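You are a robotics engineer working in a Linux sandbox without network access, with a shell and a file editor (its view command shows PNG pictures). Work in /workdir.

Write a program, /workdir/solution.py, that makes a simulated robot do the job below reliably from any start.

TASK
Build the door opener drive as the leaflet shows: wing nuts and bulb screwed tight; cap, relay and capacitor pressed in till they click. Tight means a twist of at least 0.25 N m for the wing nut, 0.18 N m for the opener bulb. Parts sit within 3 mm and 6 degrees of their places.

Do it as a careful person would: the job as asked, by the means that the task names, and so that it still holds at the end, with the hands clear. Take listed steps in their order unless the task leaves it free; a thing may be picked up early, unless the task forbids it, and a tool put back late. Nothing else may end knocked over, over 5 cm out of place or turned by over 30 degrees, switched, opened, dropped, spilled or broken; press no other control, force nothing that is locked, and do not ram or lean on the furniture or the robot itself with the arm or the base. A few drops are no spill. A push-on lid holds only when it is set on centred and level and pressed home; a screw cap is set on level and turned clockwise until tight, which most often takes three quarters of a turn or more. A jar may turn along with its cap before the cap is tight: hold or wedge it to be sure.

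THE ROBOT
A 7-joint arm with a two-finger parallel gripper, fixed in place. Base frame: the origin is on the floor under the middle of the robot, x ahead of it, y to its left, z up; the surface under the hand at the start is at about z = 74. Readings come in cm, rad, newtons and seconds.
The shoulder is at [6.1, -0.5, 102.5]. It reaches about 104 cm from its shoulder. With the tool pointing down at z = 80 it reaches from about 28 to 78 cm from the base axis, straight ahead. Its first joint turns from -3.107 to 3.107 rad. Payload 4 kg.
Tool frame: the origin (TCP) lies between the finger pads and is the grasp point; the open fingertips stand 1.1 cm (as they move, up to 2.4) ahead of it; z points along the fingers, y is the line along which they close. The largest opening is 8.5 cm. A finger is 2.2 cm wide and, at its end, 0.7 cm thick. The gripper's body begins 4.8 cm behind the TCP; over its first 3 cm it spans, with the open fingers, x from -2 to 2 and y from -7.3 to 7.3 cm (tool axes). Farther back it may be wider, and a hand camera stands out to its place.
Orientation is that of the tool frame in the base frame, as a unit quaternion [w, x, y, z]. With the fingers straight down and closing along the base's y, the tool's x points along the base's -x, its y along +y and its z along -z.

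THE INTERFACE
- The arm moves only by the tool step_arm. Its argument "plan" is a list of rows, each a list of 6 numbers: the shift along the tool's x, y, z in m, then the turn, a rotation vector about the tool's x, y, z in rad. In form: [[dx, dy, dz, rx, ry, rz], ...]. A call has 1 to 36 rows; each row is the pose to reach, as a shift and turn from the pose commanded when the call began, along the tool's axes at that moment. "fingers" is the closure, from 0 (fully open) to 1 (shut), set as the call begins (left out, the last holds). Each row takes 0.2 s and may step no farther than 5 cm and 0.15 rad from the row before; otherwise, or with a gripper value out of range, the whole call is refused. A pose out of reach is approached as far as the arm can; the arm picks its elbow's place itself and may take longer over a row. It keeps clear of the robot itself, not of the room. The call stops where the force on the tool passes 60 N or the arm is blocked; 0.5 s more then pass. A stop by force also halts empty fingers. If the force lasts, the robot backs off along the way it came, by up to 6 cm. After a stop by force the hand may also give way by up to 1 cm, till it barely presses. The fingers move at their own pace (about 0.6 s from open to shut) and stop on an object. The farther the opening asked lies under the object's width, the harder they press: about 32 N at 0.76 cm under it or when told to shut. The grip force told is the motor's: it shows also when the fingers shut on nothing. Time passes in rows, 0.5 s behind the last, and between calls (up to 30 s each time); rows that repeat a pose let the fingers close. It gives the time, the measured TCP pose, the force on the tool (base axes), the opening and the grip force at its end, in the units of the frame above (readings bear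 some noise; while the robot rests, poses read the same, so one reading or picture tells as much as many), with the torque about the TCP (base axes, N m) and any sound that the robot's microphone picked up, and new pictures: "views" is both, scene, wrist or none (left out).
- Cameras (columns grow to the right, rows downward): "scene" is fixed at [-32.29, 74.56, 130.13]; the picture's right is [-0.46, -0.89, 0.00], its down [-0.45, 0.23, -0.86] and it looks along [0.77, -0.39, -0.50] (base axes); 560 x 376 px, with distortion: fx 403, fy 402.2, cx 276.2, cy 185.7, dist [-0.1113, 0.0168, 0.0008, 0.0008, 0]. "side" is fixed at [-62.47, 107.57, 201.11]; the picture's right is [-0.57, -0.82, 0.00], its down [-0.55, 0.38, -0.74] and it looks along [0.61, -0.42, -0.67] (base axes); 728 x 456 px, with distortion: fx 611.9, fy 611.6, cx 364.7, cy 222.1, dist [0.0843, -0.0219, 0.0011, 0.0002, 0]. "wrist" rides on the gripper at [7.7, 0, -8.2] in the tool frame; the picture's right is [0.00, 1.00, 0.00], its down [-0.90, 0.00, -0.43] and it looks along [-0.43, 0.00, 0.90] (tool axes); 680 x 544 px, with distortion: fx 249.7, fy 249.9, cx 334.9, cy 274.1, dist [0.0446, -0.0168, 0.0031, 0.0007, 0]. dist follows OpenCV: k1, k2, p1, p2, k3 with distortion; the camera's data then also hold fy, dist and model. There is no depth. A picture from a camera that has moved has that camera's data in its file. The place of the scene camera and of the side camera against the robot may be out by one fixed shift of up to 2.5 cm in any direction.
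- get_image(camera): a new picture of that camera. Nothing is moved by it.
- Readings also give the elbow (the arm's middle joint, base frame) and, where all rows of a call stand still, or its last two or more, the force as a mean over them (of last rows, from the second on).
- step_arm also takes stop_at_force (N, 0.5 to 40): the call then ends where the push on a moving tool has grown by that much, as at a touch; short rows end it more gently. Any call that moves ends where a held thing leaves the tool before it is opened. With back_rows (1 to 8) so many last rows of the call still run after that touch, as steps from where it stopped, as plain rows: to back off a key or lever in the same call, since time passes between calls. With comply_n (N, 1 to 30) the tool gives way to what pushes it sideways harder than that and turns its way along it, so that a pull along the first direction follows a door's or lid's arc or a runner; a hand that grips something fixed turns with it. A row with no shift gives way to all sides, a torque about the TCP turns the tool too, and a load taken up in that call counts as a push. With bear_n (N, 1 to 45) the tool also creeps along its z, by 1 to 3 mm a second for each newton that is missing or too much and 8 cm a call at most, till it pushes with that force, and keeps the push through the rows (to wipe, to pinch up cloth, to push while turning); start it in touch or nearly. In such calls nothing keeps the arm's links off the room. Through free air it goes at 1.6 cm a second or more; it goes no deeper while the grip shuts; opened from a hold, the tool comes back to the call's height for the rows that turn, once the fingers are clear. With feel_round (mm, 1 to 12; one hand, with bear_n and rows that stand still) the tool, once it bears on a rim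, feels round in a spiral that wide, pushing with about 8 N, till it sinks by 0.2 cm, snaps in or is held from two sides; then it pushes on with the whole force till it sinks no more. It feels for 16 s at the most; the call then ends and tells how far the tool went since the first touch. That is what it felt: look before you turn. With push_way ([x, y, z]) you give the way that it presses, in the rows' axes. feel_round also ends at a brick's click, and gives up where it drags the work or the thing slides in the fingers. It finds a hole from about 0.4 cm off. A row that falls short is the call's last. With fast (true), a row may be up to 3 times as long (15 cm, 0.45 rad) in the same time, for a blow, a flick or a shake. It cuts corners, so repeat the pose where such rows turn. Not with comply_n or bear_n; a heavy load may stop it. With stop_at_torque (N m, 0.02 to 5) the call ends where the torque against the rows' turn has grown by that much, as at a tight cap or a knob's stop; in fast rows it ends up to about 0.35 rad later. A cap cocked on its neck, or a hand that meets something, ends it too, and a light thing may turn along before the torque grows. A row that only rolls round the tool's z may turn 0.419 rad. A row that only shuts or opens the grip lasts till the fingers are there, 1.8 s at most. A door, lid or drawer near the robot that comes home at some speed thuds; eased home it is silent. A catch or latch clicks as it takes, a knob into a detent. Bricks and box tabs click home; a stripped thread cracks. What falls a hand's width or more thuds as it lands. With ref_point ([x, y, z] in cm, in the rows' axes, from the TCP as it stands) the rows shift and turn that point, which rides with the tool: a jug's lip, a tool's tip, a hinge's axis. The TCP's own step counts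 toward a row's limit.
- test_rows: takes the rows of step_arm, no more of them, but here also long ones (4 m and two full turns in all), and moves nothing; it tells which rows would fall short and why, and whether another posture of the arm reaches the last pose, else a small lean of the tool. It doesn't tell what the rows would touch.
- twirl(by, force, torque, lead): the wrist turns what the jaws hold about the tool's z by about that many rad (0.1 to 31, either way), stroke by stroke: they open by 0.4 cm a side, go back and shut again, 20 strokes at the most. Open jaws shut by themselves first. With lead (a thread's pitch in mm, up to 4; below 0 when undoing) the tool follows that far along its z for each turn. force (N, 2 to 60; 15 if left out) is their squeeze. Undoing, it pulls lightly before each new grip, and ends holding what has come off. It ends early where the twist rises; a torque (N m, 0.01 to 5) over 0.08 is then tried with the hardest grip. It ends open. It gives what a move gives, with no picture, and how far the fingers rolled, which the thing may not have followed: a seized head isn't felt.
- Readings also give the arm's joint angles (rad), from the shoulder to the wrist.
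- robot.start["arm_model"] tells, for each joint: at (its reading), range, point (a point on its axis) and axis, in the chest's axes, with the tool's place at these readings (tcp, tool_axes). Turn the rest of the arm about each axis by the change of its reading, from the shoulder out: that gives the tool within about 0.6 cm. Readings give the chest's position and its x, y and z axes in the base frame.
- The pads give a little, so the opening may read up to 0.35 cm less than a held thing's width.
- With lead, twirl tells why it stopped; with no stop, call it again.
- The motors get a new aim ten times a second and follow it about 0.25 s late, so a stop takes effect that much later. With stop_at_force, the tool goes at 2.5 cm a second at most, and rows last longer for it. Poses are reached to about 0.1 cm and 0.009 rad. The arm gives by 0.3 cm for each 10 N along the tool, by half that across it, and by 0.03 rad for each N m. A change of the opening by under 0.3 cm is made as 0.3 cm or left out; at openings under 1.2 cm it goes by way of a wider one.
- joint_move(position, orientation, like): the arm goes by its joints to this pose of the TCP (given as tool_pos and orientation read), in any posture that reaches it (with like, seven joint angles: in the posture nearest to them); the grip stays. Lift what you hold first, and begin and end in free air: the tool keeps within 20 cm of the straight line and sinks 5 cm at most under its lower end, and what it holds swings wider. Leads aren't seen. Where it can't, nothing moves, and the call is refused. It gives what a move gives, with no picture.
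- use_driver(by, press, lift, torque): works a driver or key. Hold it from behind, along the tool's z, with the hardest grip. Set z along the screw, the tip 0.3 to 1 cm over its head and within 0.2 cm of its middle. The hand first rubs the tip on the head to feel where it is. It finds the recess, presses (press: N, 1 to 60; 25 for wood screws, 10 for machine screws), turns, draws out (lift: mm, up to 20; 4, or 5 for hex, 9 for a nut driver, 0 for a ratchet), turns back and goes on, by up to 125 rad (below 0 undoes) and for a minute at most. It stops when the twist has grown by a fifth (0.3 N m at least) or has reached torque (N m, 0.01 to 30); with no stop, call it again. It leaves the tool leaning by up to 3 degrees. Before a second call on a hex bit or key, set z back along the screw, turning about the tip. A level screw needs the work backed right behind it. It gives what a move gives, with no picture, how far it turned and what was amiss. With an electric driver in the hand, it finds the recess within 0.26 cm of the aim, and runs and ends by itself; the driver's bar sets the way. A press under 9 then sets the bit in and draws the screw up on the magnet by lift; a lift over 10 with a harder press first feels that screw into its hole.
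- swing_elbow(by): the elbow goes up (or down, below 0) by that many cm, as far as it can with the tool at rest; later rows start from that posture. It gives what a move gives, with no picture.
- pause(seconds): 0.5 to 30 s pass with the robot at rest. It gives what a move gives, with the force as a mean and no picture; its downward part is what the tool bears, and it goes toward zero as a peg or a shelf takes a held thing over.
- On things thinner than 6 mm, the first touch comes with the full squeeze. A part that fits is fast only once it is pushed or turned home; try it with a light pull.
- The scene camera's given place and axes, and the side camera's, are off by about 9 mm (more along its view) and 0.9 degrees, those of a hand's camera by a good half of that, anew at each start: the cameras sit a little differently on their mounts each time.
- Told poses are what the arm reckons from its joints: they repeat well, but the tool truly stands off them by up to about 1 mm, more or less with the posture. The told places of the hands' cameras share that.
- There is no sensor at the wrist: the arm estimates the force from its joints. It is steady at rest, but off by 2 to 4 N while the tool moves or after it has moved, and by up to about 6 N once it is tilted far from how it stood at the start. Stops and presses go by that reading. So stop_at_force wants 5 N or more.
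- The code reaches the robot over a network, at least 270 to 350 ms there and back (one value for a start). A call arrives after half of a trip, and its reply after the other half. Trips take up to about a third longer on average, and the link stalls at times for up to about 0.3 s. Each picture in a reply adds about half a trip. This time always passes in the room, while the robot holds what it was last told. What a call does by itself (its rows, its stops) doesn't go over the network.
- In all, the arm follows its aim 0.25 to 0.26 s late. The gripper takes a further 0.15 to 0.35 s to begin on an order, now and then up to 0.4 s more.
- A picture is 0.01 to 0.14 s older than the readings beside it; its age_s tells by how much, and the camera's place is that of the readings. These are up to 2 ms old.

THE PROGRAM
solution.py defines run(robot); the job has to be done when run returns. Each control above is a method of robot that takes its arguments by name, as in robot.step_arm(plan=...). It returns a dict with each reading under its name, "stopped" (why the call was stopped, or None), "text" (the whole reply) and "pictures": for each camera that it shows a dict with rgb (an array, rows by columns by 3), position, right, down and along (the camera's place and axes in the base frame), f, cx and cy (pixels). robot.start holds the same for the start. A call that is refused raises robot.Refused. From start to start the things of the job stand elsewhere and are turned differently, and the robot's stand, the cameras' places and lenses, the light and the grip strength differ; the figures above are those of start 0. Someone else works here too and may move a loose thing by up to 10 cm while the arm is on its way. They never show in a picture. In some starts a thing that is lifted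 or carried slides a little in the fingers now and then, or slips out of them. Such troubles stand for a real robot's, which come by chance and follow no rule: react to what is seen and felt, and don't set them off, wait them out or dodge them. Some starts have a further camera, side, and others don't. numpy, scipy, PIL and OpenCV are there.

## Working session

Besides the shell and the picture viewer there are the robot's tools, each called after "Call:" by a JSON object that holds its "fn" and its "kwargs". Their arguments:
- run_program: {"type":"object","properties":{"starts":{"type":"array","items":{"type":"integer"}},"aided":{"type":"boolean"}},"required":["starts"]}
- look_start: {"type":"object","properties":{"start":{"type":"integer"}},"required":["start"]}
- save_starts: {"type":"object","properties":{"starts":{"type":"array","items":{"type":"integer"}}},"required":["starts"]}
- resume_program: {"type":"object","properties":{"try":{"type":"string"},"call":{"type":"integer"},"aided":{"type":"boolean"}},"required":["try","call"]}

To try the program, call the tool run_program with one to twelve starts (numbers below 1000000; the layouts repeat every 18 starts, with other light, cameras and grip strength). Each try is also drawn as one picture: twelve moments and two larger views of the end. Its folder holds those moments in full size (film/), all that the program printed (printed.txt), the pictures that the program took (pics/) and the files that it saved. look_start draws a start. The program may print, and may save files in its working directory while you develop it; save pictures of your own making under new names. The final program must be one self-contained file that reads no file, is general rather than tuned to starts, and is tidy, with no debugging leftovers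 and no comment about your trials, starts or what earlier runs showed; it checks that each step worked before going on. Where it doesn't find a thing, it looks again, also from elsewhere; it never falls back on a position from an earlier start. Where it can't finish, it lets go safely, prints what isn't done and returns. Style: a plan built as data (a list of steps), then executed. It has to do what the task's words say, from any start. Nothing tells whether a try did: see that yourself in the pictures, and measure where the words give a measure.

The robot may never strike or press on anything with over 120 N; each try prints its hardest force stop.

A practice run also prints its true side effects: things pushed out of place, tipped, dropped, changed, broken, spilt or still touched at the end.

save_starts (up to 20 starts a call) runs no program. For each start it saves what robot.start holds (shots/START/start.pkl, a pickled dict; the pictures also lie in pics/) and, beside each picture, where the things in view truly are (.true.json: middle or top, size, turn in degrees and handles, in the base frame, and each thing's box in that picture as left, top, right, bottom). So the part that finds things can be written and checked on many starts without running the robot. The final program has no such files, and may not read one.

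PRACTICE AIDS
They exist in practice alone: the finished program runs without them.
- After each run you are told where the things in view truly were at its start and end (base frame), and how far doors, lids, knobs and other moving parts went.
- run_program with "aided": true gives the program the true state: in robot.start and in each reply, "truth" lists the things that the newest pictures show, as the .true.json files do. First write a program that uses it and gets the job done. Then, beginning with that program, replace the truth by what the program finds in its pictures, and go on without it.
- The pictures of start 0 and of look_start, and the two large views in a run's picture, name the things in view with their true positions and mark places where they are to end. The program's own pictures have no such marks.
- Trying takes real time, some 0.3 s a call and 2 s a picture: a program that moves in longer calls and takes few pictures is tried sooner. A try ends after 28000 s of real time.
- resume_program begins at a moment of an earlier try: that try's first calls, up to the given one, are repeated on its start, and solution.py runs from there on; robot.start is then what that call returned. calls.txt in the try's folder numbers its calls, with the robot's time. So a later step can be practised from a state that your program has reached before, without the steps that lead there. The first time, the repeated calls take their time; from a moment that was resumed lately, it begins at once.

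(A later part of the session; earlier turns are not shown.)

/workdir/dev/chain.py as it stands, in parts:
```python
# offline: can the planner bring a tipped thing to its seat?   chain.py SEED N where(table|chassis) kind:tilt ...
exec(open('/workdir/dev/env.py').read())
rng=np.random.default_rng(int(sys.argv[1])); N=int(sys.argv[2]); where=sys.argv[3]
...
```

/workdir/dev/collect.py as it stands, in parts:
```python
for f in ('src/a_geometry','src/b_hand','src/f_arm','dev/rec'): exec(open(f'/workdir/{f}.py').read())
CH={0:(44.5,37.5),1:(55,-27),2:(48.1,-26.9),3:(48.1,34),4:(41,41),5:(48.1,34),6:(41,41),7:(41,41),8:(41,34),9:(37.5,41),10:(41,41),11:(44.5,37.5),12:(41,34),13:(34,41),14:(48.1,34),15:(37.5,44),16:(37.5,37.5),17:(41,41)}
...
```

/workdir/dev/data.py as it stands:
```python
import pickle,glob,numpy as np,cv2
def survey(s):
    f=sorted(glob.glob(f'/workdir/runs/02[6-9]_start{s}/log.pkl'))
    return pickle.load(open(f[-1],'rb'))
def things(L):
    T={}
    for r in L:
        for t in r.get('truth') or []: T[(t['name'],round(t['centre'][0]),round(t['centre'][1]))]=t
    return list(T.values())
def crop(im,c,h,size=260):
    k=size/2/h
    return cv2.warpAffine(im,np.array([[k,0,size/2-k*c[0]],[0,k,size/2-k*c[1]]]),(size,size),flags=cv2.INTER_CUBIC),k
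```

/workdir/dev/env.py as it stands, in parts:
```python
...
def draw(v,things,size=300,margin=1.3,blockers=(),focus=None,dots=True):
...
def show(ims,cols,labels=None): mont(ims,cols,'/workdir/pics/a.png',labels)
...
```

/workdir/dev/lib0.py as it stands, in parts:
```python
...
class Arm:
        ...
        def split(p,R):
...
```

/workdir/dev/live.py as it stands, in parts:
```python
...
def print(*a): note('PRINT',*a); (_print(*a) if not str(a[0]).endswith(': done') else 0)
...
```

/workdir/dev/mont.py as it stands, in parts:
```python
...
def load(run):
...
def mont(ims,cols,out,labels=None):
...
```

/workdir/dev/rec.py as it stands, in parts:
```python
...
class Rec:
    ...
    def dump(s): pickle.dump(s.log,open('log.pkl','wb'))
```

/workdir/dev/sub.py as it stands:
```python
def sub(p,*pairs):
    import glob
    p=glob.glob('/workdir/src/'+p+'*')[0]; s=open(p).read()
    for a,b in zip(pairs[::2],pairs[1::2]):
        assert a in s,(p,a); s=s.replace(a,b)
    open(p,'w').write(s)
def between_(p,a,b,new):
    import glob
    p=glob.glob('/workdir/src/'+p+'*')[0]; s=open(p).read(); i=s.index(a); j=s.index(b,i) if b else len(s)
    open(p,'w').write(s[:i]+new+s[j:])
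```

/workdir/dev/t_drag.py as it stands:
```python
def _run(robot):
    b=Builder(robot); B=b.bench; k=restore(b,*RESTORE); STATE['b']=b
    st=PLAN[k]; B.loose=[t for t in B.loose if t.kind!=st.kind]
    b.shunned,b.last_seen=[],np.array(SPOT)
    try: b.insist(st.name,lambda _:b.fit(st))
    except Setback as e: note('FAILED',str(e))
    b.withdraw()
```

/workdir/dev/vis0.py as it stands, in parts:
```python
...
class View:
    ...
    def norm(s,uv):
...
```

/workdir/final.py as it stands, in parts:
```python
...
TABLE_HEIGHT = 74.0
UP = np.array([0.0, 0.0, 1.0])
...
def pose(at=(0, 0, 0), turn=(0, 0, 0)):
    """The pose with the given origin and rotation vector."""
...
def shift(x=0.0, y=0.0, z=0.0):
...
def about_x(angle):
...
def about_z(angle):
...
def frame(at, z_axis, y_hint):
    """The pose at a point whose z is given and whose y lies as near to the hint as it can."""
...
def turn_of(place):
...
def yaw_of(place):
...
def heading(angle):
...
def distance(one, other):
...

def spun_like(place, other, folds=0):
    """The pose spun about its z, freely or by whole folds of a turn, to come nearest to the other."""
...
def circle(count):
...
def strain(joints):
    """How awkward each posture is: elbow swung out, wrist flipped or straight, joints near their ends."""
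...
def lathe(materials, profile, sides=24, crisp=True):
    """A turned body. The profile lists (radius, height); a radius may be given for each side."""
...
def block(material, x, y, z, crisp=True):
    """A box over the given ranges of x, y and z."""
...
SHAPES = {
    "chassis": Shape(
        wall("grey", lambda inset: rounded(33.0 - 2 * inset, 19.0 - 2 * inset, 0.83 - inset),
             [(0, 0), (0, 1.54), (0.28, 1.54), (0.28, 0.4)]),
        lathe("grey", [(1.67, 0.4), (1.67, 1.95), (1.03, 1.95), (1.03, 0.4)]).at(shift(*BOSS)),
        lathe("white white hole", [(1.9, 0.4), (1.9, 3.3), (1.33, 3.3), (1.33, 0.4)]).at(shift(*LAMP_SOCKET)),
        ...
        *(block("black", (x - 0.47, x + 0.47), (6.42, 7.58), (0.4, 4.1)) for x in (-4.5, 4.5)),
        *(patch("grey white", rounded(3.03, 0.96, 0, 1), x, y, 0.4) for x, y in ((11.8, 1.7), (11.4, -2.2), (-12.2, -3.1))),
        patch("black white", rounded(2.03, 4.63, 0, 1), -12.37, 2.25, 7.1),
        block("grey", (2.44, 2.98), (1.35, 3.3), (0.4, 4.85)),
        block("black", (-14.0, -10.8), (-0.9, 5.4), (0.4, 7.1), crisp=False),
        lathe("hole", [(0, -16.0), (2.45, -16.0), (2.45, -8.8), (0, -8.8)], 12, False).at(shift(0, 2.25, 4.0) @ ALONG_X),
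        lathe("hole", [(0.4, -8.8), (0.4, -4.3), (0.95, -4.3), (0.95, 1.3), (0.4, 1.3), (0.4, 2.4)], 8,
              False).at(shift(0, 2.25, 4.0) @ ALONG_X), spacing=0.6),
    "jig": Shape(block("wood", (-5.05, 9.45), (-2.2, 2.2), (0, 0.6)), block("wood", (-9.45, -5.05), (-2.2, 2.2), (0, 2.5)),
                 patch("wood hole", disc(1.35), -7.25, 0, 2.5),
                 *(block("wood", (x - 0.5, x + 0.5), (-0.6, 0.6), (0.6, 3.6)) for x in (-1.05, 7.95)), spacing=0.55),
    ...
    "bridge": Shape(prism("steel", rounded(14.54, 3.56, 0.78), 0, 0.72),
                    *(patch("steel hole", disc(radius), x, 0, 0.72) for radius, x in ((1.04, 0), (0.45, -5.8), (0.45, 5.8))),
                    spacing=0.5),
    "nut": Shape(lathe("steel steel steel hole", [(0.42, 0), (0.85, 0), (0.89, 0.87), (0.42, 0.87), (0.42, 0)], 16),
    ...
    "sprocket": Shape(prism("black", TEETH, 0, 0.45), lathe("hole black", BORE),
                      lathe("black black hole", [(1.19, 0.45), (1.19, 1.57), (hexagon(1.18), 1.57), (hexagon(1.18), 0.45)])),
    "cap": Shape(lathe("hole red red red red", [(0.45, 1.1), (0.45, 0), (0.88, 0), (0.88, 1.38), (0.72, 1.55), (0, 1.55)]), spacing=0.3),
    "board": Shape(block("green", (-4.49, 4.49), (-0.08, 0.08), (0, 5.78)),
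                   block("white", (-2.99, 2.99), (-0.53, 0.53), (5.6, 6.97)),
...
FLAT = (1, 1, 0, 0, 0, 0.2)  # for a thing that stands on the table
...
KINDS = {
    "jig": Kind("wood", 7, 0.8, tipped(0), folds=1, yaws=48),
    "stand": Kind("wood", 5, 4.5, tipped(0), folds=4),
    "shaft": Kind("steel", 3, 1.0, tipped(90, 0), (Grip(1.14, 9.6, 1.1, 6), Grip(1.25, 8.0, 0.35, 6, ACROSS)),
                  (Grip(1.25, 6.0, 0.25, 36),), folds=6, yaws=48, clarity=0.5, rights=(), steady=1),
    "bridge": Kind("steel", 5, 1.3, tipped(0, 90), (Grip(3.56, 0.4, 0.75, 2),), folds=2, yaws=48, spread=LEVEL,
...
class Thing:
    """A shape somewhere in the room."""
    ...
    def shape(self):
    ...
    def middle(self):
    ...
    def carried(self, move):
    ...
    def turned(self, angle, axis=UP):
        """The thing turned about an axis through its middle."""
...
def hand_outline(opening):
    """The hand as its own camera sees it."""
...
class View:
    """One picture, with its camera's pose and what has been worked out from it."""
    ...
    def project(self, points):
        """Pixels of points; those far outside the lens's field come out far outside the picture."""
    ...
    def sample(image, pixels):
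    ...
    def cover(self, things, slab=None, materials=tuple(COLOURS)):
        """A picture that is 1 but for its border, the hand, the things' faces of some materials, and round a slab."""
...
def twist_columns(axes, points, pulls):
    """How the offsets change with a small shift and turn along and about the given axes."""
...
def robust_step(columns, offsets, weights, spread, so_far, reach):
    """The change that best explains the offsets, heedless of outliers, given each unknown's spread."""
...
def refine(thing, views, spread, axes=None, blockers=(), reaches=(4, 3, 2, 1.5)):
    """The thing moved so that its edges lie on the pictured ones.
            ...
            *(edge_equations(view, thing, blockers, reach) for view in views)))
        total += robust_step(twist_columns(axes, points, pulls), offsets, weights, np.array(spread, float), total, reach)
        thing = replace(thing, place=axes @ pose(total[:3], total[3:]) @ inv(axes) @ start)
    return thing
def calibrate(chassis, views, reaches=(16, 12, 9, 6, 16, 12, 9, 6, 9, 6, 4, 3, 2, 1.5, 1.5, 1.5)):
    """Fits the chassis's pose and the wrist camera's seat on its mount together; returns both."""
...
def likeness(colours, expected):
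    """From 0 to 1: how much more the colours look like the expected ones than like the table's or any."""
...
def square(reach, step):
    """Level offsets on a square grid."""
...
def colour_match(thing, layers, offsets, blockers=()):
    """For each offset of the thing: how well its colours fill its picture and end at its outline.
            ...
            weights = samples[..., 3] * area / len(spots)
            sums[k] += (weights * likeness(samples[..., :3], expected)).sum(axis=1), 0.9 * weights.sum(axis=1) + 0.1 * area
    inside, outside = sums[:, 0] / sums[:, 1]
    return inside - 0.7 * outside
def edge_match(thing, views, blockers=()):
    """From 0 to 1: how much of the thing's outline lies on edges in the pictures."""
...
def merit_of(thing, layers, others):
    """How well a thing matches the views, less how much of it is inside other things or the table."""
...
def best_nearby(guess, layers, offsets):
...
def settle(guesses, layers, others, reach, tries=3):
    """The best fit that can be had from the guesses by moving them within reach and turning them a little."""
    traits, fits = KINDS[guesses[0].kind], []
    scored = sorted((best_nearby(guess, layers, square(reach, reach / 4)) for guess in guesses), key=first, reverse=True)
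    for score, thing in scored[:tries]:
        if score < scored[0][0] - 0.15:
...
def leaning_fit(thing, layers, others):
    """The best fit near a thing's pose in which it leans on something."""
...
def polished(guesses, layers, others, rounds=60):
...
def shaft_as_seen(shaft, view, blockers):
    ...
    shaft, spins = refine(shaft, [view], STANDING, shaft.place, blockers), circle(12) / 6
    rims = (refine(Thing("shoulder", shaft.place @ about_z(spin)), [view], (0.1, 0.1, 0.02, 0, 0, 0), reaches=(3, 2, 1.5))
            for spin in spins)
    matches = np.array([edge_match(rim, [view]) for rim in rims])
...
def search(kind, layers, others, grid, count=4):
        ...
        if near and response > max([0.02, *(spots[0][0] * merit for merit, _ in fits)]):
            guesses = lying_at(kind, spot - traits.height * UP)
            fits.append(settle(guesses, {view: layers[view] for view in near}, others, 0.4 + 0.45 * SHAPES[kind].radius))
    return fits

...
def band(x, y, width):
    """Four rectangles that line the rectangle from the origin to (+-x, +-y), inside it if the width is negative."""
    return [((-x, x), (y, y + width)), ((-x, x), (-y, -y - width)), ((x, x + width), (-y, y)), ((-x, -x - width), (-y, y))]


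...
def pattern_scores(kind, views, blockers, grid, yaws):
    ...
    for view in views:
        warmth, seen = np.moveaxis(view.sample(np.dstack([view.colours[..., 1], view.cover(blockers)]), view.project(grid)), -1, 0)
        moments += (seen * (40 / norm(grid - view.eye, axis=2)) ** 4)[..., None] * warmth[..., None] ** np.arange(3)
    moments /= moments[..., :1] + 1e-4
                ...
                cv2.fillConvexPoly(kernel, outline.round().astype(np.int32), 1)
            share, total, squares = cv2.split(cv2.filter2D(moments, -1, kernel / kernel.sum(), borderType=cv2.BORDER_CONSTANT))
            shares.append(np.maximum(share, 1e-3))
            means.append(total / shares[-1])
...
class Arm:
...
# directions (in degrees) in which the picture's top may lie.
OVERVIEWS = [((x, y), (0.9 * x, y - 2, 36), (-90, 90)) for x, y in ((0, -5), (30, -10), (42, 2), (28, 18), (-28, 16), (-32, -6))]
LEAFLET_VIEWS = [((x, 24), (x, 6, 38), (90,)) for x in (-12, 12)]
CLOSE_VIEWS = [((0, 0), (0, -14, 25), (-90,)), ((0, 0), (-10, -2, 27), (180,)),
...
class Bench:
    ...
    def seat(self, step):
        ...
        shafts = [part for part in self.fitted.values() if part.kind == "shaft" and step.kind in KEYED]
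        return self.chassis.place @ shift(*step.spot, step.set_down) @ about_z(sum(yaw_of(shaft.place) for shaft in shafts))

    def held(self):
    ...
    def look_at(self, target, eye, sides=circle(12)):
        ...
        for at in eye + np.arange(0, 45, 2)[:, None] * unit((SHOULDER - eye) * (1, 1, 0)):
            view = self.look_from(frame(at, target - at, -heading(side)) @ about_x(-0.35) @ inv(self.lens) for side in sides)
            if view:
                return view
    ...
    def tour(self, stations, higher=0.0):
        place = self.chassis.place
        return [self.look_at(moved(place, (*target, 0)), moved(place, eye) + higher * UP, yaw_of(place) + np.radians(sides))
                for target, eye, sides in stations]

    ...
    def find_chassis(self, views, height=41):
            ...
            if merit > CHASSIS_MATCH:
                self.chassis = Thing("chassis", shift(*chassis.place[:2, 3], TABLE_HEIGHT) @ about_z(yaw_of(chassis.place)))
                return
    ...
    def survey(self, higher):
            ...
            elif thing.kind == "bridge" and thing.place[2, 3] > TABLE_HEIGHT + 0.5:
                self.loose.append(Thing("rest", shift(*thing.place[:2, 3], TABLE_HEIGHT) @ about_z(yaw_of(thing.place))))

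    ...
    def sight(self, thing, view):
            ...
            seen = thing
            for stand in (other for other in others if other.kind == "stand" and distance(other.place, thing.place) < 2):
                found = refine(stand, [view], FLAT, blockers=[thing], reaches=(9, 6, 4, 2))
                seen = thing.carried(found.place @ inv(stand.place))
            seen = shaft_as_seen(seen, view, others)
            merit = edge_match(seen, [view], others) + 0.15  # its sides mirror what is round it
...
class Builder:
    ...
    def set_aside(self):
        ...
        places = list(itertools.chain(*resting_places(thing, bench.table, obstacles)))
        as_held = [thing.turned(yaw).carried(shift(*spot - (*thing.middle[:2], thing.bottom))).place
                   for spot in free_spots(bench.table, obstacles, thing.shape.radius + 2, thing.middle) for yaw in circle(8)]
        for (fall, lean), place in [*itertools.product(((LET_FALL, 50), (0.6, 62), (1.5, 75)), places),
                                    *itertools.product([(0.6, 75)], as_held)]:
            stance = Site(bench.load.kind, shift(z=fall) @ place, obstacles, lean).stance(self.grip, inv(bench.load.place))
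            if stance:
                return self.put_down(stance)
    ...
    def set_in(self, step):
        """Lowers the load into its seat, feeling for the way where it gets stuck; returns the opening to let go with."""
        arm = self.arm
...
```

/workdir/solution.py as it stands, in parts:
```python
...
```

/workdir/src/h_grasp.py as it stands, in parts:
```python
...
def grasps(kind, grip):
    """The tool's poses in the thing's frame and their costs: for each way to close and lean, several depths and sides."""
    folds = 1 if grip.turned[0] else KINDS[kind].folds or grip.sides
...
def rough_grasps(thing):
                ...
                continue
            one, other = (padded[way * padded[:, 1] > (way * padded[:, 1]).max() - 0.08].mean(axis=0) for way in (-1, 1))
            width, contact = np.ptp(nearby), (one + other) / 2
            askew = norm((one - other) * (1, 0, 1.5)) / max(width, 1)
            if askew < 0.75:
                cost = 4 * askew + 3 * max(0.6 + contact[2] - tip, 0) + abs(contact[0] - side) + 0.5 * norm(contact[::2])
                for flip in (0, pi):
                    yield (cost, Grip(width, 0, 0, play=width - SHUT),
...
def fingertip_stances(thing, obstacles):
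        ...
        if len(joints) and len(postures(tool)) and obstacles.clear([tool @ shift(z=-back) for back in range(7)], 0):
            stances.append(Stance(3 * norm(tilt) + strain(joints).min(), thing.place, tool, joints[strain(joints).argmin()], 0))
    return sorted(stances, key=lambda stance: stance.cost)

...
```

```bash
cd /workdir && cat > /tmp/e.py <<'E'
exec(open('/workdir/dev/sub.py').read())
sub('c_shape',
'0.96, 0, 1), x, y, 0.4) for x, y in','0.96, 0, 1), x, y, 0.4)\n          for x, y in',
'(2.45, -8.8), (0, -8.8)], 12, False)','(2.45, -8.8), (0, -8.8)], 12,\n              False)',
'(0, 0.6)), block("wood", (-9.45','(0, 0.6)),\n                 block("wood", (-9.45',
'x, 0, 0.72) for radius, x in','x, 0, 0.72)\n                      for radius, x in',
'lathe("black black hole", [(1.19, 0.45)','lathe("black black hole",\n                            [(1.19, 0.45)',
'lathe("hole red red red red", [(0.45, 1.1)','lathe("hole red red red red",\n                       [(0.45, 1.1)')
sub('d_view','''        total += robust_step(twist_columns(axes, points, pulls), offsets, weights, np.array(spread, float), total, reach)
''','''        columns = twist_columns(axes, points, pulls)
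        total += robust_step(columns, offsets, weights, np.array(spread, float), total, reach)
''')
sub('e_search',
'''            sums[k] += (weights * likeness(samples[..., :3], expected)).sum(axis=1), 0.9 * weights.sum(axis=1) + 0.1 * area
''','''            alike = (weights * likeness(samples[..., :3], expected)).sum(axis=1)
            sums[k] += alike, 0.9 * weights.sum(axis=1) + 0.1 * area
''',
'''    traits, fits = KINDS[guesses[0].kind], []
    scored = sorted((best_nearby(guess, layers, square(reach, reach / 4)) for guess in guesses), key=first, reverse=True)
''','''    traits, offsets, fits = KINDS[guesses[0].kind], square(reach, reach / 4), []
    scored = sorted((best_nearby(guess, layers, offsets) for guess in guesses), key=first, reverse=True)
''',
'''(0.1, 0.1, 0.02, 0, 0, 0), reaches=(3, 2, 1.5))
            for spin in spins)''','''(0.1, 0.1, 0.02, 0, 0, 0),
                   reaches=(3, 2, 1.5)) for spin in spins)''',
'''            guesses = lying_at(kind, spot - traits.height * UP)
            fits.append(settle(guesses, {view: layers[view] for view in near}, others, 0.4 + 0.45 * SHAPES[kind].radius))
''','''            guesses, reach = lying_at(kind, spot - traits.height * UP), 0.4 + 0.45 * SHAPES[kind].radius
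            fits.append(settle(guesses, {view: layers[view] for view in near}, others, reach))
''',
'(-y, -y - width)), ((x, x + width)','(-y, -y - width)),\n            ((x, x + width)',
'''        warmth, seen = np.moveaxis(view.sample(np.dstack([view.colours[..., 1], view.cover(blockers)]), view.project(grid)), -1, 0)
''','''        layer = np.dstack([view.colours[..., 1], view.cover(blockers)])
        warmth, seen = np.moveaxis(view.sample(layer, view.project(grid)), -1, 0)
''',
'''            share, total, squares = cv2.split(cv2.filter2D(moments, -1, kernel / kernel.sum(), borderType=cv2.BORDER_CONSTANT))
''','''            filtered = cv2.filter2D(moments, -1, kernel / kernel.sum(), borderType=cv2.BORDER_CONSTANT)
            share, total, squares = cv2.split(filtered)
''')
sub('h_grasp',
'''"""The tool's poses in the thing's frame and their costs: for each way to close and lean, several depths and sides."""''',
'''"""Tool poses in the thing's frame and their costs: for each way to close and lean, several depths and sides."""''',
'''.max() - 0.08].mean(axis=0) for way in (-1, 1))''','''.max() - 0.08].mean(axis=0)
                          for way in (-1, 1))''',
'''                cost = 4 * askew + 3 * max(0.6 + contact[2] - tip, 0) + abs(contact[0] - side) + 0.5 * norm(contact[::2])
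''','''                shallow = max(0.6 + contact[2] - tip, 0)
                cost = 4 * askew + 3 * shallow + abs(contact[0] - side) + 0.5 * norm(contact[::2])
''',
'''            stances.append(Stance(3 * norm(tilt) + strain(joints).min(), thing.place, tool, joints[strain(joints).argmin()], 0))
''','''            costs = 3 * norm(tilt) + strain(joints)
            stances.append(Stance(costs.min(), thing.place, tool, joints[costs.argmin()], 0))
''')
sub('i_bench',
'36), (-90, 90)) for x, y in','36), (-90, 90))\n             for x, y in',
'''        return self.chassis.place @ shift(*step.spot, step.set_down) @ about_z(sum(yaw_of(shaft.place) for shaft in shafts))
''','''        keyed = about_z(yaw_of(shafts[0].place) if shafts else 0)
        return self.chassis.place @ shift(*step.spot, step.set_down) @ keyed
''',
'''            view = self.look_from(frame(at, target - at, -heading(side)) @ about_x(-0.35) @ inv(self.lens) for side in sides)
''','''            cameras = [frame(at, target - at, -heading(side)) @ about_x(-0.35) for side in sides]
            view = self.look_from(cameras @ inv(self.lens))
''',
'''+ higher * UP, yaw_of(place) + np.radians(sides))
                for target''','''+ higher * UP,
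                             yaw_of(place) + np.radians(sides)) for target''',
'Thing("chassis", shift(*chassis.place[:2, 3], TABLE_HEIGHT) @ about_z(yaw_of(chassis.place)))','Thing("chassis", on_table(chassis.place))',
'Thing("rest", shift(*thing.place[:2, 3], TABLE_HEIGHT) @ about_z(yaw_of(thing.place)))','Thing("rest", on_table(thing.place))',
'''            for stand in (other for other in others if other.kind == "stand" and distance(other.place, thing.place) < 2):
                found = refine(stand, [view], FLAT, blockers=[thing], reaches=(9, 6, 4, 2))
                seen = thing.carried(found.place @ inv(stand.place))
''','''            for stand in others:
                if stand.kind == "stand" and distance(stand.place, thing.place) < 2:
                    found = refine(stand, [view], FLAT, blockers=[thing], reaches=(9, 6, 4, 2))
                    seen = thing.carried(found.place @ inv(stand.place))
''')
sub('a_geometry','def spun_like(','''def on_table(place):
    """The level pose on the table's top under a pose."""
    return shift(*place[:2, 3], TABLE_HEIGHT) @ about_z(yaw_of(place))


def spun_like(''')
sub('l_builder',
'''        as_held = [thing.turned(yaw).carried(shift(*spot - (*thing.middle[:2], thing.bottom))).place
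                   for spot in free_spots(bench.table, obstacles, thing.shape.radius + 2, thing.middle) for yaw in circle(8)]
''','''        spots = free_spots(bench.table, obstacles, thing.shape.radius + 2, thing.middle)
        as_held = [thing.turned(yaw).carried(shift(*spot - (*thing.middle[:2], thing.bottom))).place
                   for spot in spots for yaw in circle(8)]
''',
'''            stance = Site(bench.load.kind, shift(z=fall) @ place, obstacles, lean).stance(self.grip, inv(bench.load.place))
''','''            stance = Site(thing.kind, shift(z=fall) @ place, obstacles, lean).stance(self.grip, inv(bench.load.place))
''',
'feeling for the way where it gets stuck; returns the opening to let go with.','feeling for the way if it gets stuck; returns the opening to let go with.')
E
python /tmp/e.py; python dev/build.py install; python -c "
import time;t=time.time();exec(open('/workdir/solution.py').read());print(time.time()-t)"
```

```text
used once: []
lines 2438 long: []
0.5933294296264648
```

Call:
{"fn": "run_program", "kwargs": {"starts": [40,41,42,43]}}

```text
start 40: the program ran to its end; ended at 1607 s after 624 calls; force stops 0; side effects: none; picture: runs/040_start40/film.png
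truly, at the start (base frame, cm): flanged bearing middle [21.5, 36.9, 75.0], turned -20.0 degrees; flanged bearing middle [7.3, 70.0, 75.0], turned 34.0 degrees; drive shaft middle [30.7, 66.1, 80.4], turned -45.0 degrees; nylon gear middle [13.2, 55.3, 75.6], turned -14.0 degrees; shaft spacer middle [45.6, 58.6, 74.6], turned -84.0 degrees; bearing bridge middle [17.3, 70.4, 75.3], turned 45.0 degrees; chain sprocket middle [57.3, 27.7, 74.8], turned -139.0 degrees; control board middle [63.5, 7.2, 74.8], turned -54.0 degrees; wing nut middle [51.6, 4.6, 75.0], turned 49.0 degrees; wing nut middle [59.4, 19.5, 75.0], turned 137.0 degrees; shaft cap middle [41.2, 17.2, 74.8], turned 87.0 degrees; motor capacitor middle [73.6, 12.9, 75.7], turned -14.0 degrees; motor relay middle [68.3, 16.8, 75.5], turned -135.0 degrees; opener bulb middle [51.2, 14.0, 75.9], turned -62.0 degrees
truly, at the end (base frame, cm): flanged bearing middle [38.7, 40.8, 75.8], turned -124.0 degrees; flanged bearing middle [38.7, 40.8, 82.4], turned -46.0 degrees; drive shaft middle [38.7, 40.8, 80.4], turned 77.0 degrees; nylon gear middle [38.7, 40.8, 78.5], turned -163.0 degrees; shaft spacer middle [38.7, 40.8, 80.7], turned -97.0 degrees; bearing bridge middle [38.6, 40.8, 82.2], turned -45.0 degrees; chain sprocket middle [38.7, 40.9, 84.3], turned 19.0 degrees; control board middle [45.7, 45.7, 77.9], turned -44.0 degrees; wing nut middle [34.6, 44.9, 83.6], turned -50.0 degrees; wing nut middle [42.8, 36.7, 83.6], turned -15.0 degrees; shaft cap middle [38.7, 40.9, 86.0], turned -66.0 degrees; motor capacitor middle [45.4, 29.3, 77.5], turned -7.0 degrees; motor relay middle [28.3, 45.6, 76.5], turned 46.0 degrees; opener bulb middle [52.5, 35.9, 79.4], turned 111.0 degrees; opener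 chassis middle [41.0, 41.0, 78.6], turned -45.0 degrees
lower bearing: done
shaft: the part has slipped out of the fingers
shaft: done
gear: done
spacer: done
bridge: done
left wing nut: done
right wing nut: done
upper bearing: done
sprocket: done
cap: done
board: done
bulb: done
capacitor: the part has slipped out of the fingers
capacitor: done
relay: done

start 41: the program ran to its end; ended at 1627 s after 619 calls; force stops 0; side effects: none; picture: runs/040_start41/film.png
truly, at the start (base frame, cm): flanged bearing middle [22.7, 43.1, 75.0], turned 102.0 degrees; flanged bearing middle [43.1, 60.5, 75.0], turned -41.0 degrees; drive shaft middle [37.8, 59.1, 80.4], turned -45.0 degrees; nylon gear middle [28.7, 51.8, 75.6], turned 19.0 degrees; shaft spacer middle [13.2, 63.2, 74.6], turned 59.0 degrees; bearing bridge middle [24.4, 63.3, 75.3], turned 45.0 degrees; chain sprocket middle [63.9, 39.9, 74.8], turned 45.0 degrees; control board middle [73.3, 10.0, 74.8], turned -6.0 degrees; wing nut middle [48.7, 9.3, 75.0], turned 137.0 degrees; wing nut middle [37.6, 18.6, 75.0], turned 130.0 degrees; shaft cap middle [57.2, -2.8, 74.8], turned 69.0 degrees; motor capacitor middle [62.1, 4.1, 75.7], turned -97.0 degrees; motor relay middle [79.3, -2.5, 75.5], turned -159.0 degrees; opener bulb middle [85.3, 26.9, 75.9], turned 171.0 degrees
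truly, at the end (base frame, cm): flanged bearing middle [45.7, 33.8, 75.8], turned 20.0 degrees; flanged bearing middle [45.8, 33.8, 82.4], turned -37.0 degrees; drive shaft middle [45.8, 33.8, 80.4], turned -52.0 degrees; nylon gear middle [45.7, 33.8, 78.5], turned 8.0 degrees; shaft spacer middle [45.7, 33.8, 80.7], turned -138.0 degrees; bearing bridge middle [45.8, 33.8, 82.2], turned -45.0 degrees; chain sprocket middle [45.8, 33.8, 84.3], turned -109.0 degrees; control board middle [52.7, 38.6, 77.9], turned -45.0 degrees; wing nut middle [49.8, 29.6, 83.6], turned -34.0 degrees; wing nut middle [41.6, 37.9, 83.6], turned -128.0 degrees; shaft cap middle [45.9, 33.8, 86.0], turned -135.0 degrees; motor capacitor middle [52.4, 22.2, 77.5], turned -1.0 degrees; motor relay middle [35.3, 38.5, 76.5], turned -135.0 degrees; opener bulb middle [59.6, 28.8, 79.4], turned 91.0 degrees; opener chassis middle [48.1, 34.0, 78.6], turned -45.0 degrees; leaflet middle [66.0, 65.1, 87.3], turned -59.0 degrees
lower bearing: done
shaft: done
gear: the fingers closed to 0.00 cm instead of 2.58 cm
gear: done
spacer: done
bridge: done
left wing nut: done
right wing nut: done
upper bearing: done
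sprocket: done
cap: done
board: done
bulb: done
capacitor: done
relay: done

start 42: the program ran to its end; ended at 1490 s after 586 calls; force stops 0; side effects: none; picture: runs/040_start42/film.png
truly, at the start (base frame, cm): flanged bearing middle [20.4, 52.0, 75.0], turned 19.0 degrees; flanged bearing middle [23.1, 58.1, 75.0], turned -53.0 degrees; drive shaft middle [30.7, 66.1, 80.4], turned -45.0 degrees; nylon gear middle [47.0, 56.5, 75.6], turned 68.0 degrees; shaft spacer middle [29.1, 58.6, 74.6], turned -38.0 degrees; bearing bridge middle [17.3, 70.4, 75.3], turned 45.0 degrees; chain sprocket middle [60.0, 45.9, 74.8], turned 107.0 degrees; control board middle [77.7, 10.4, 74.8], turned -169.0 degrees; wing nut middle [81.6, 37.9, 75.0], turned -94.0 degrees; wing nut middle [57.4, 18.5, 75.0], turned -153.0 degrees; shaft cap middle [73.7, 0.1, 74.8], turned -36.0 degrees; motor capacitor middle [42.2, 18.2, 75.7], turned -159.0 degrees; motor relay middle [66.0, 37.4, 75.5], turned 103.0 degrees; opener bulb middle [60.8, 5.9, 75.9], turned -132.0 degrees
truly, at the end (base frame, cm): flanged bearing middle [38.7, 40.9, 75.8], turned -72.0 degrees; flanged bearing middle [38.8, 40.9, 82.4], turned 39.0 degrees; drive shaft middle [38.8, 40.9, 80.4], turned 74.0 degrees; nylon gear middle [38.8, 40.9, 78.5], turned 77.0 degrees; shaft spacer middle [38.8, 40.9, 80.7], turned -30.0 degrees; bearing bridge middle [38.8, 40.9, 82.2], turned -45.0 degrees; chain sprocket middle [38.8, 40.9, 84.3], turned -103.0 degrees; control board middle [45.7, 45.7, 77.9], turned -45.0 degrees; wing nut middle [42.8, 36.7, 83.6], turned -123.0 degrees; wing nut middle [34.6, 44.9, 83.6], turned -92.0 degrees; shaft cap middle [38.8, 41.0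, 86.0], turned -111.0 degrees; motor capacitor middle [45.4, 29.3, 77.5], turned -11.0 degrees; motor relay middle [28.3, 45.6, 76.5], turned 135.0 degrees; opener bulb middle [52.6, 35.9, 79.4], turned 109.0 degrees; opener chassis middle [41.0, 41.1, 78.6], turned -45.0 degrees; leaflet middle [61.6, 68.9, 87.3], turned -55.0 degrees
lower bearing: done
shaft: done
gear: done
spacer: done
bridge: done
left wing nut: done
right wing nut: done
upper bearing: done
sprocket: done
cap: done
board: done
bulb: done
capacitor: done
relay: done

start 43: the program ran to its end; ended at 1930 s after 733 calls; force stops 0; side effects: none; picture: runs/040_start43/film.png
truly, at the start (base frame, cm): flanged bearing middle [34.2, 27.5, 75.0], turned -98.0 degrees; flanged bearing middle [33.4, 19.6, 75.0], turned -141.0 degrees; drive shaft middle [30.7, 66.1, 80.4], turned -45.0 degrees; nylon gear middle [17.1, 41.9, 75.6], turned -76.0 degrees; shaft spacer middle [29.9, 73.0, 74.6], turned 133.0 degrees; bearing bridge middle [17.3, 70.4, 75.3], turned 45.0 degrees; chain sprocket middle [43.2, 16.8, 74.8], turned 86.0 degrees; control board middle [57.4, 23.2, 74.8], turned 110.0 degrees; wing nut middle [72.3, 31.3, 75.0], turned 56.0 degrees; wing nut middle [47.5, 7.9, 75.0], turned 168.0 degrees; shaft cap middle [63.5, 17.2, 74.8], turned 54.0 degrees; motor capacitor middle [53.8, 3.4, 75.7], turned -85.0 degrees; motor relay middle [59.7, 11.3, 75.5], turned 167.0 degrees; opener bulb middle [83.2, 34.8, 75.9], turned -127.0 degrees
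truly, at the end (base frame, cm): flanged bearing middle [38.8, 40.9, 82.4], turned 35.0 degrees; flanged bearing middle [38.7, 40.9, 75.8], turned 57.0 degrees; drive shaft middle [38.7, 40.9, 80.4], turned 132.0 degrees; nylon gear middle [38.7, 40.9, 78.5], turned -47.0 degrees; shaft spacer middle [38.7, 40.9, 80.7], turned 87.0 degrees; bearing bridge middle [38.8, 40.8, 82.2], turned -45.0 degrees; chain sprocket middle [38.8, 40.8, 84.3], turned -108.0 degrees; control board middle [46.3, 46.2, 77.9], turned 135.0 degrees; wing nut middle [42.8, 36.7, 83.6], turned -77.0 degrees; wing nut middle [34.6, 44.9, 83.6], turned -1.0 degrees; shaft cap middle [38.8, 40.9, 86.0], turned 133.0 degrees; motor capacitor middle [45.4, 29.3, 77.5], turned 11.0 degrees; motor relay middle [28.3, 45.6, 76.5], turned -45.0 degrees; opener bulb middle [52.5, 35.9, 79.4], turned 133.0 degrees; opener chassis middle [41.0, 41.0, 78.6], turned -45.0 degrees; leaflet middle [61.7, 60.1, 87.3], turned -34.0 degrees
lower bearing: done
shaft: done
gear: done
spacer: done
bridge: done
left wing nut: done
right wing nut: the fingers closed to 0.00 cm instead of 0.39 cm
right wing nut: done
upper bearing: done
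sprocket: the part has slipped out of the fingers
sprocket: done
cap: done
board: the board does not go into its seat
board: the board is not seen in its seat
board: done
bulb: done
capacitor: the part has slipped out of the fingers
capacitor: done
relay: done
```

```bash
cd /workdir && ls runs/040_start43/pics | wc -l; ls runs/040_start43/pics | grep png | tr '\n' ' ' | sed 's/_wrist.png//g' | cut -c1-900; echo; cat runs/040_start43/printed.txt | head -3; cat dev/mont.py | head -20
```

```text
286
000_scene.png 000_side.png 000 004 008 012 016 018 022 026 030 034 038 042 046 050 055 066 072 076 079 083 087 092 101 107 111 114 118 121 126 135 142 146 149 153 156 161 169 176 180 183 186 190 194 203 208 212 215 218 221 226 235 280 283 286 290 293 297 311 315 318 323 333 336 340 343 347 350 355 363 406 411 419 424 428 431 434 437 441 453 456 459 462 465 468 473 481 486 490 498 505 508 511 514 518 532 535 538 546 557 564 569 573 576 579 584 587 590 594 604 609 612 615 618 621 624 627 631 636 649 652 655 659 669 674 716 719 723 726 729 740 743 746 749 752 756 759 768 774 778 786 792 

lower bearing: done
shaft: done
gear: done
import sys,pickle,numpy as np,cv2
def load(run):
    import glob
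    d=glob.glob(f'/workdir/runs/{int(run):03d}_*')[0]
    return pickle.load(open(d+'/log.pkl','rb'))
def mont(ims,cols,out,labels=None):
    h,w=ims[0].shape[:2]; rows=-(-len(ims)//cols)
    M=np.zeros((rows*h,cols*w,3),np.uint8)
    for k,im in enumerate(ims):
        im=im.copy()
        if labels is not None: cv2.putText(im,str(labels[k]),(4,18),0,0.6,(255,255,0),2)
        M[k//cols*h:k//cols*h+h,k%cols*w:k%cols*w+w]=im
    cv2.imwrite(out,M[...,::-1])
if __name__=='__main__':
    L=load(sys.argv[1]); idx=eval(sys.argv[2]); cols=int(sys.argv[3])
    box=eval(sys.argv[4]) if len(sys.argv)>4 else (0,0,680,544); sc=float(sys.argv[5]) if len(sys.argv)>5 else 1
    ims=[cv2.resize(L[i]['pictures']['wrist']['rgb'][box[1]:box[3],box[0]:box[2]],None,fx=sc,fy=sc,interpolation=cv2.INTER_CUBIC if sc>1 else cv2.INTER_AREA) for i in idx]
    mont(ims,cols,'/workdir/pics/a.png',list(idx))
```

```bash
cd /workdir && cat > /tmp/p.py <<'E'
import sys; sys.path.insert(0,'/workdir/dev')
from mont import *
run=sys.argv[1]; ids=sys.argv[2].split(','); cols=int(sys.argv[3]); size=int(sys.argv[4]); box=eval(sys.argv[5]) if len(sys.argv)>5 else (110,60,570,520)
ims=[cv2.resize(cv2.imread(f'/workdir/runs/{run}/pics/{int(i):03d}_wrist.png')[box[1]:box[3],box[0]:box[2],::-1],(size,size),interpolation=cv2.INTER_AREA) for i in ids]
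mont([np.clip(255*(i/255.)**0.75,0,255).astype(np.uint8) for i in ims],cols,'/workdir/pics/a.png',ids)
E
python /tmp/p.py 040_start43 569,573,579,584,587,590,594,604,609,612,615,618,621,624,627,631,636 6 280; sed -n 565,640p runs/040_start43/calls.txt | awk '{printf "%s:%s ",$1,substr($4,1,1)}'
```

```text
565:s 566:j 567:s 568:s 569:j 570:s 571:s 572:s 573:j 574:s 575:s 576:s 577:j 578:s 579:s 580:s 581:s 582:s 583:s 584:s 585:j 586:s 587:s 588:s 589:s 590:j 591:s 592:s 593:j 594:s 595:s 596:j 597:s 598:s 599:s 600:j 601:s 602:s 603:s 604:s 605:s 606:s 607:s 608:s 609:j 610:s 611:s 612:s 613:s 614:s 615:s 616:s 617:s 618:s 619:j 620:s 621:s 622:s 623:s 624:s 625:s 626:s 627:s 628:s 629:s 630:s 631:s 632:s 633:s 634:s 635:s 636:s 637:s 638:s 639:s 640:s 
```

View /workdir/pics/a.png

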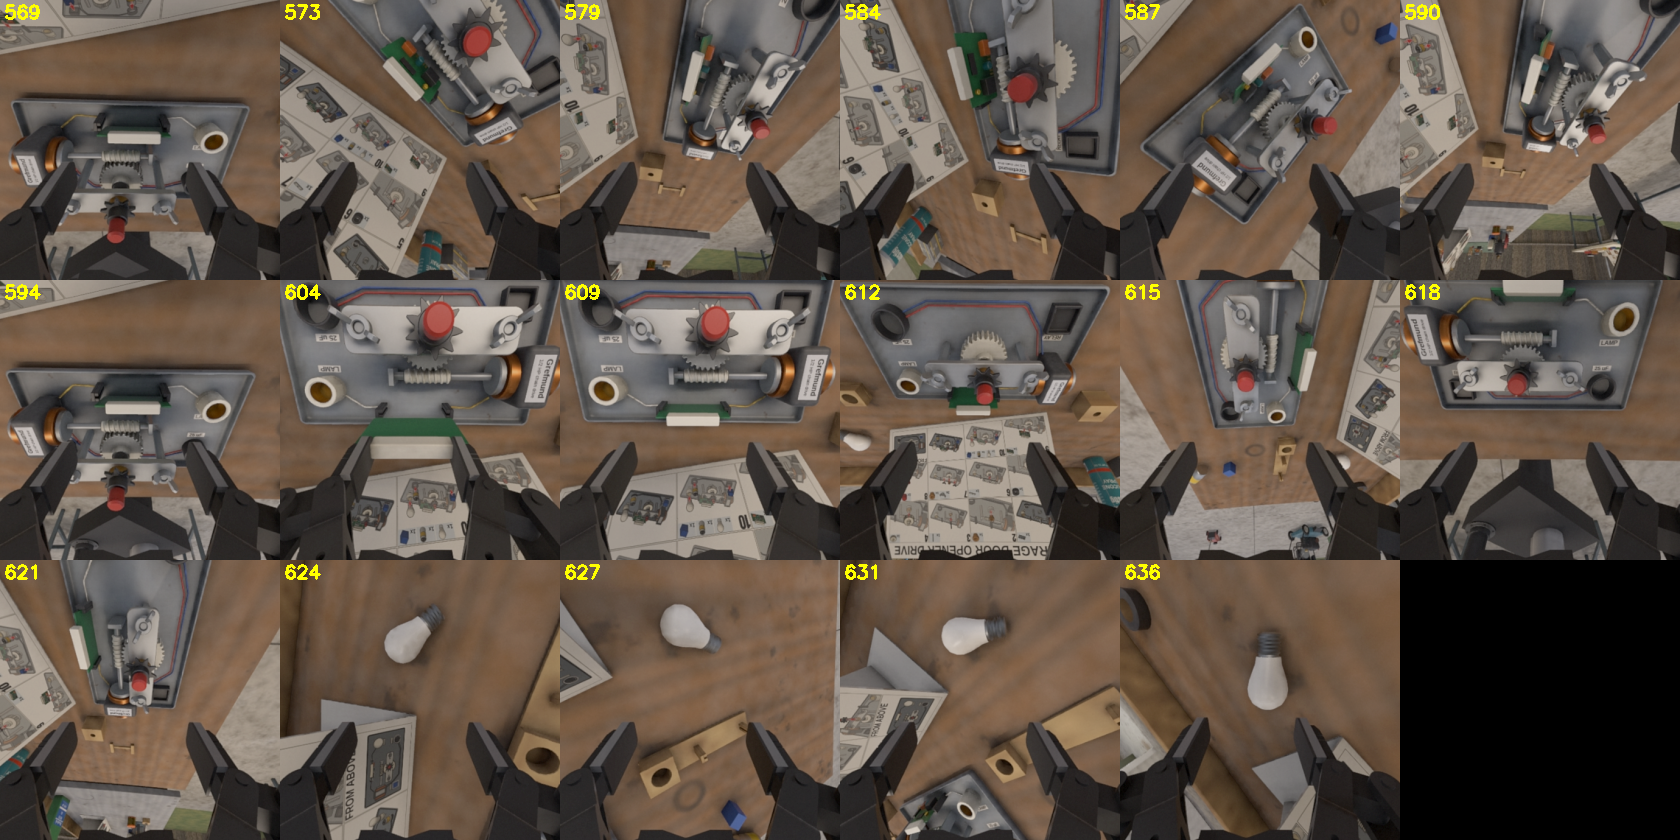

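```bash
cd /workdir && python /tmp/p.py 040_start43 538,546,557,564,569,576 3 460 "(170,120,510,460)"
```

```text
(no output)
```

View /workdir/pics/a.png

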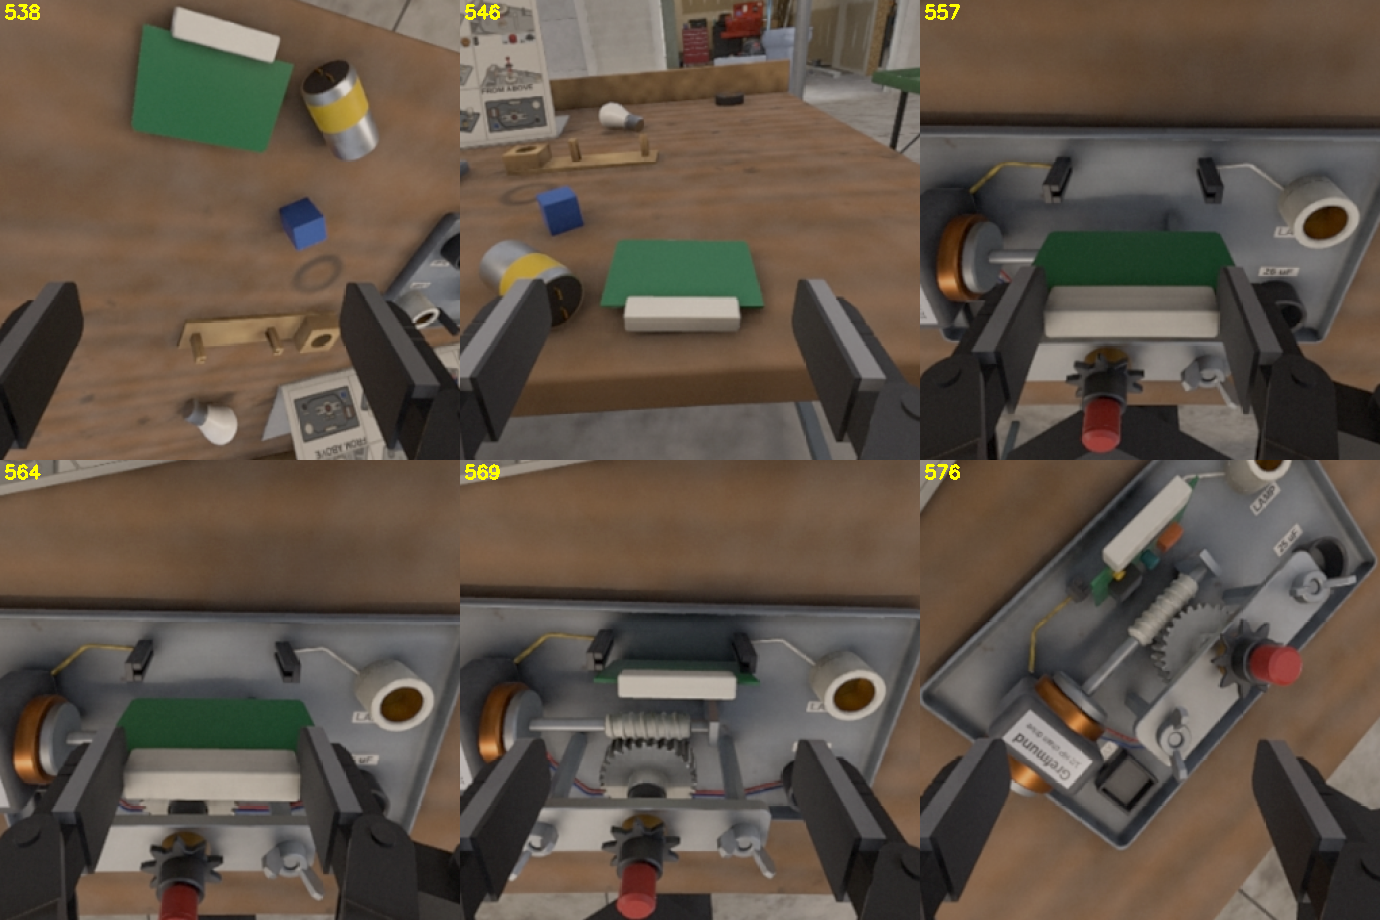

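```bash
cd /workdir && cat runs/040_start43/pics/584_wrist.json | head -c 700; echo; cat >> dev/env.py <<'E'
import json
def png_view(run,n,mount=np.eye(4),opening=8.5):
    d=f'/workdir/runs/{run}/pics/{n:03d}_wrist'; j=json.load(open(d+'.json')); j['rgb']=cv2.imread(d+'.png')[...,::-1].copy()
    lens=frame((7.7,0,-8.2),(-0.4305,0,0.9026),(-0.9026,0,-0.4305))
    v=View(j,mount); v.hand=Thing(hand_outline(opening),v.told@inv(lens)); v.rgb=j['rgb']; return v
def png_bench(run,at,yaw,pics,fitted):
    B=Bench.__new__(Bench); V=[png_view(run,n) for n in pics]
    B.chassis,B.mount=calibrate(Thing('chassis',shift(*at,74)@about_z(radians(yaw))),V); print([round(edge_match(B.chassis,[v]),2) for v in V])
    B.table=Thing('table',B.chassis.place@shift(y=-18)); B.loose=[]; B.load=None; B.doubted=[]
    B.fitted={s:Thing(s.kind,shift(*s.spot,s.home)) for s in PLAN[:fitted]}
    return B
E
cat > /tmp/t.py <<'E'
exec(open('/workdir/dev/env.py').read())
R='040_start43'; B=png_bench(R,(41,41),-45,[4,8,12,16,18,22,26,30,34,38,42,46,50],10); pickle.dump((B.chassis.place,B.mount),open('/tmp/b43.pkl','wb'))
step=PLAN[10]; V=[png_view(R,n,B.mount,8.1) for n in (584,587,590)]
for v in V: B.balance(v); B.sight_chassis(v)
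layers=B.layers(V,[]); others=B.things(); seat=B.seat(step)
thing=Thing('board',seat); lf=leaning_fit(thing,layers,others); print(lf[0],(inv(seat)@lf[1].place)[:3,3],np.degrees(turn_of(inv(seat)@lf[1].place)))
m,t=polished([lf[1],*free_guesses('board',thing.middle,layers,others)],layers,others); print(m,(inv(seat)@t.place)[:3,3],np.degrees(turn_of(inv(seat)@t.place)))
ims=[]
for k in range(2):
    t=refine(replace(t,place=t.place@about_z(pi)),layers,FREE,blockers=others)
    print(merit_of(t,layers,others),colour_match(t,layers,np.zeros((1,3)),others),edge_match(t,layers,others),(inv(seat)@t.place)[:3,3],np.degrees(turn_of(inv(seat)@t.place)))
    ims+=[draw(v,t,400,1.3,others) for v in V]
show(ims,3)
E
python /tmp/t.py
```

```text
{"position": [38.28, 37.3, 97.76], "right": [-0.7679, -0.4425, -0.4632], "down": [-0.6316, 0.6438, 0.4321], "along": [0.107, 0.6243, -0.7738], "f": 249.7, "cx": 334.9, "cy": 274.1, "fy": 249.9, "dist": [0.0446, -0.0168, 0.0031, 0.0007, 0], "model": "radial", "age_s": 0.031}
[np.float64(0.74), np.float64(0.74), np.float64(0.72), np.float64(0.75), np.float64(0.68), np.float64(0.69), np.float64(0.69), np.float64(0.77), np.float64(0.77), np.float64(0.64), np.float64(0.69), np.float64(0.77), np.float64(0.72)]
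0.377452758037456 [ 0.52  -0.495 -0.434] [-4.705 -2.215 -0.251]
0.5348278434211038 [ 0.294 -1.811 -0.093] [   0.427  -24.212 -178.018]
0.5878721027825713 [0.721] 0.5150089405601762 [ 0.327 -1.806 -0.089] [-15.411  -0.494   0.534]
0.5805647653784436 [0.647] 0.5744461542105199 [ 0.296 -1.792 -0.096] [   0.405  -23.923 -177.934]
```

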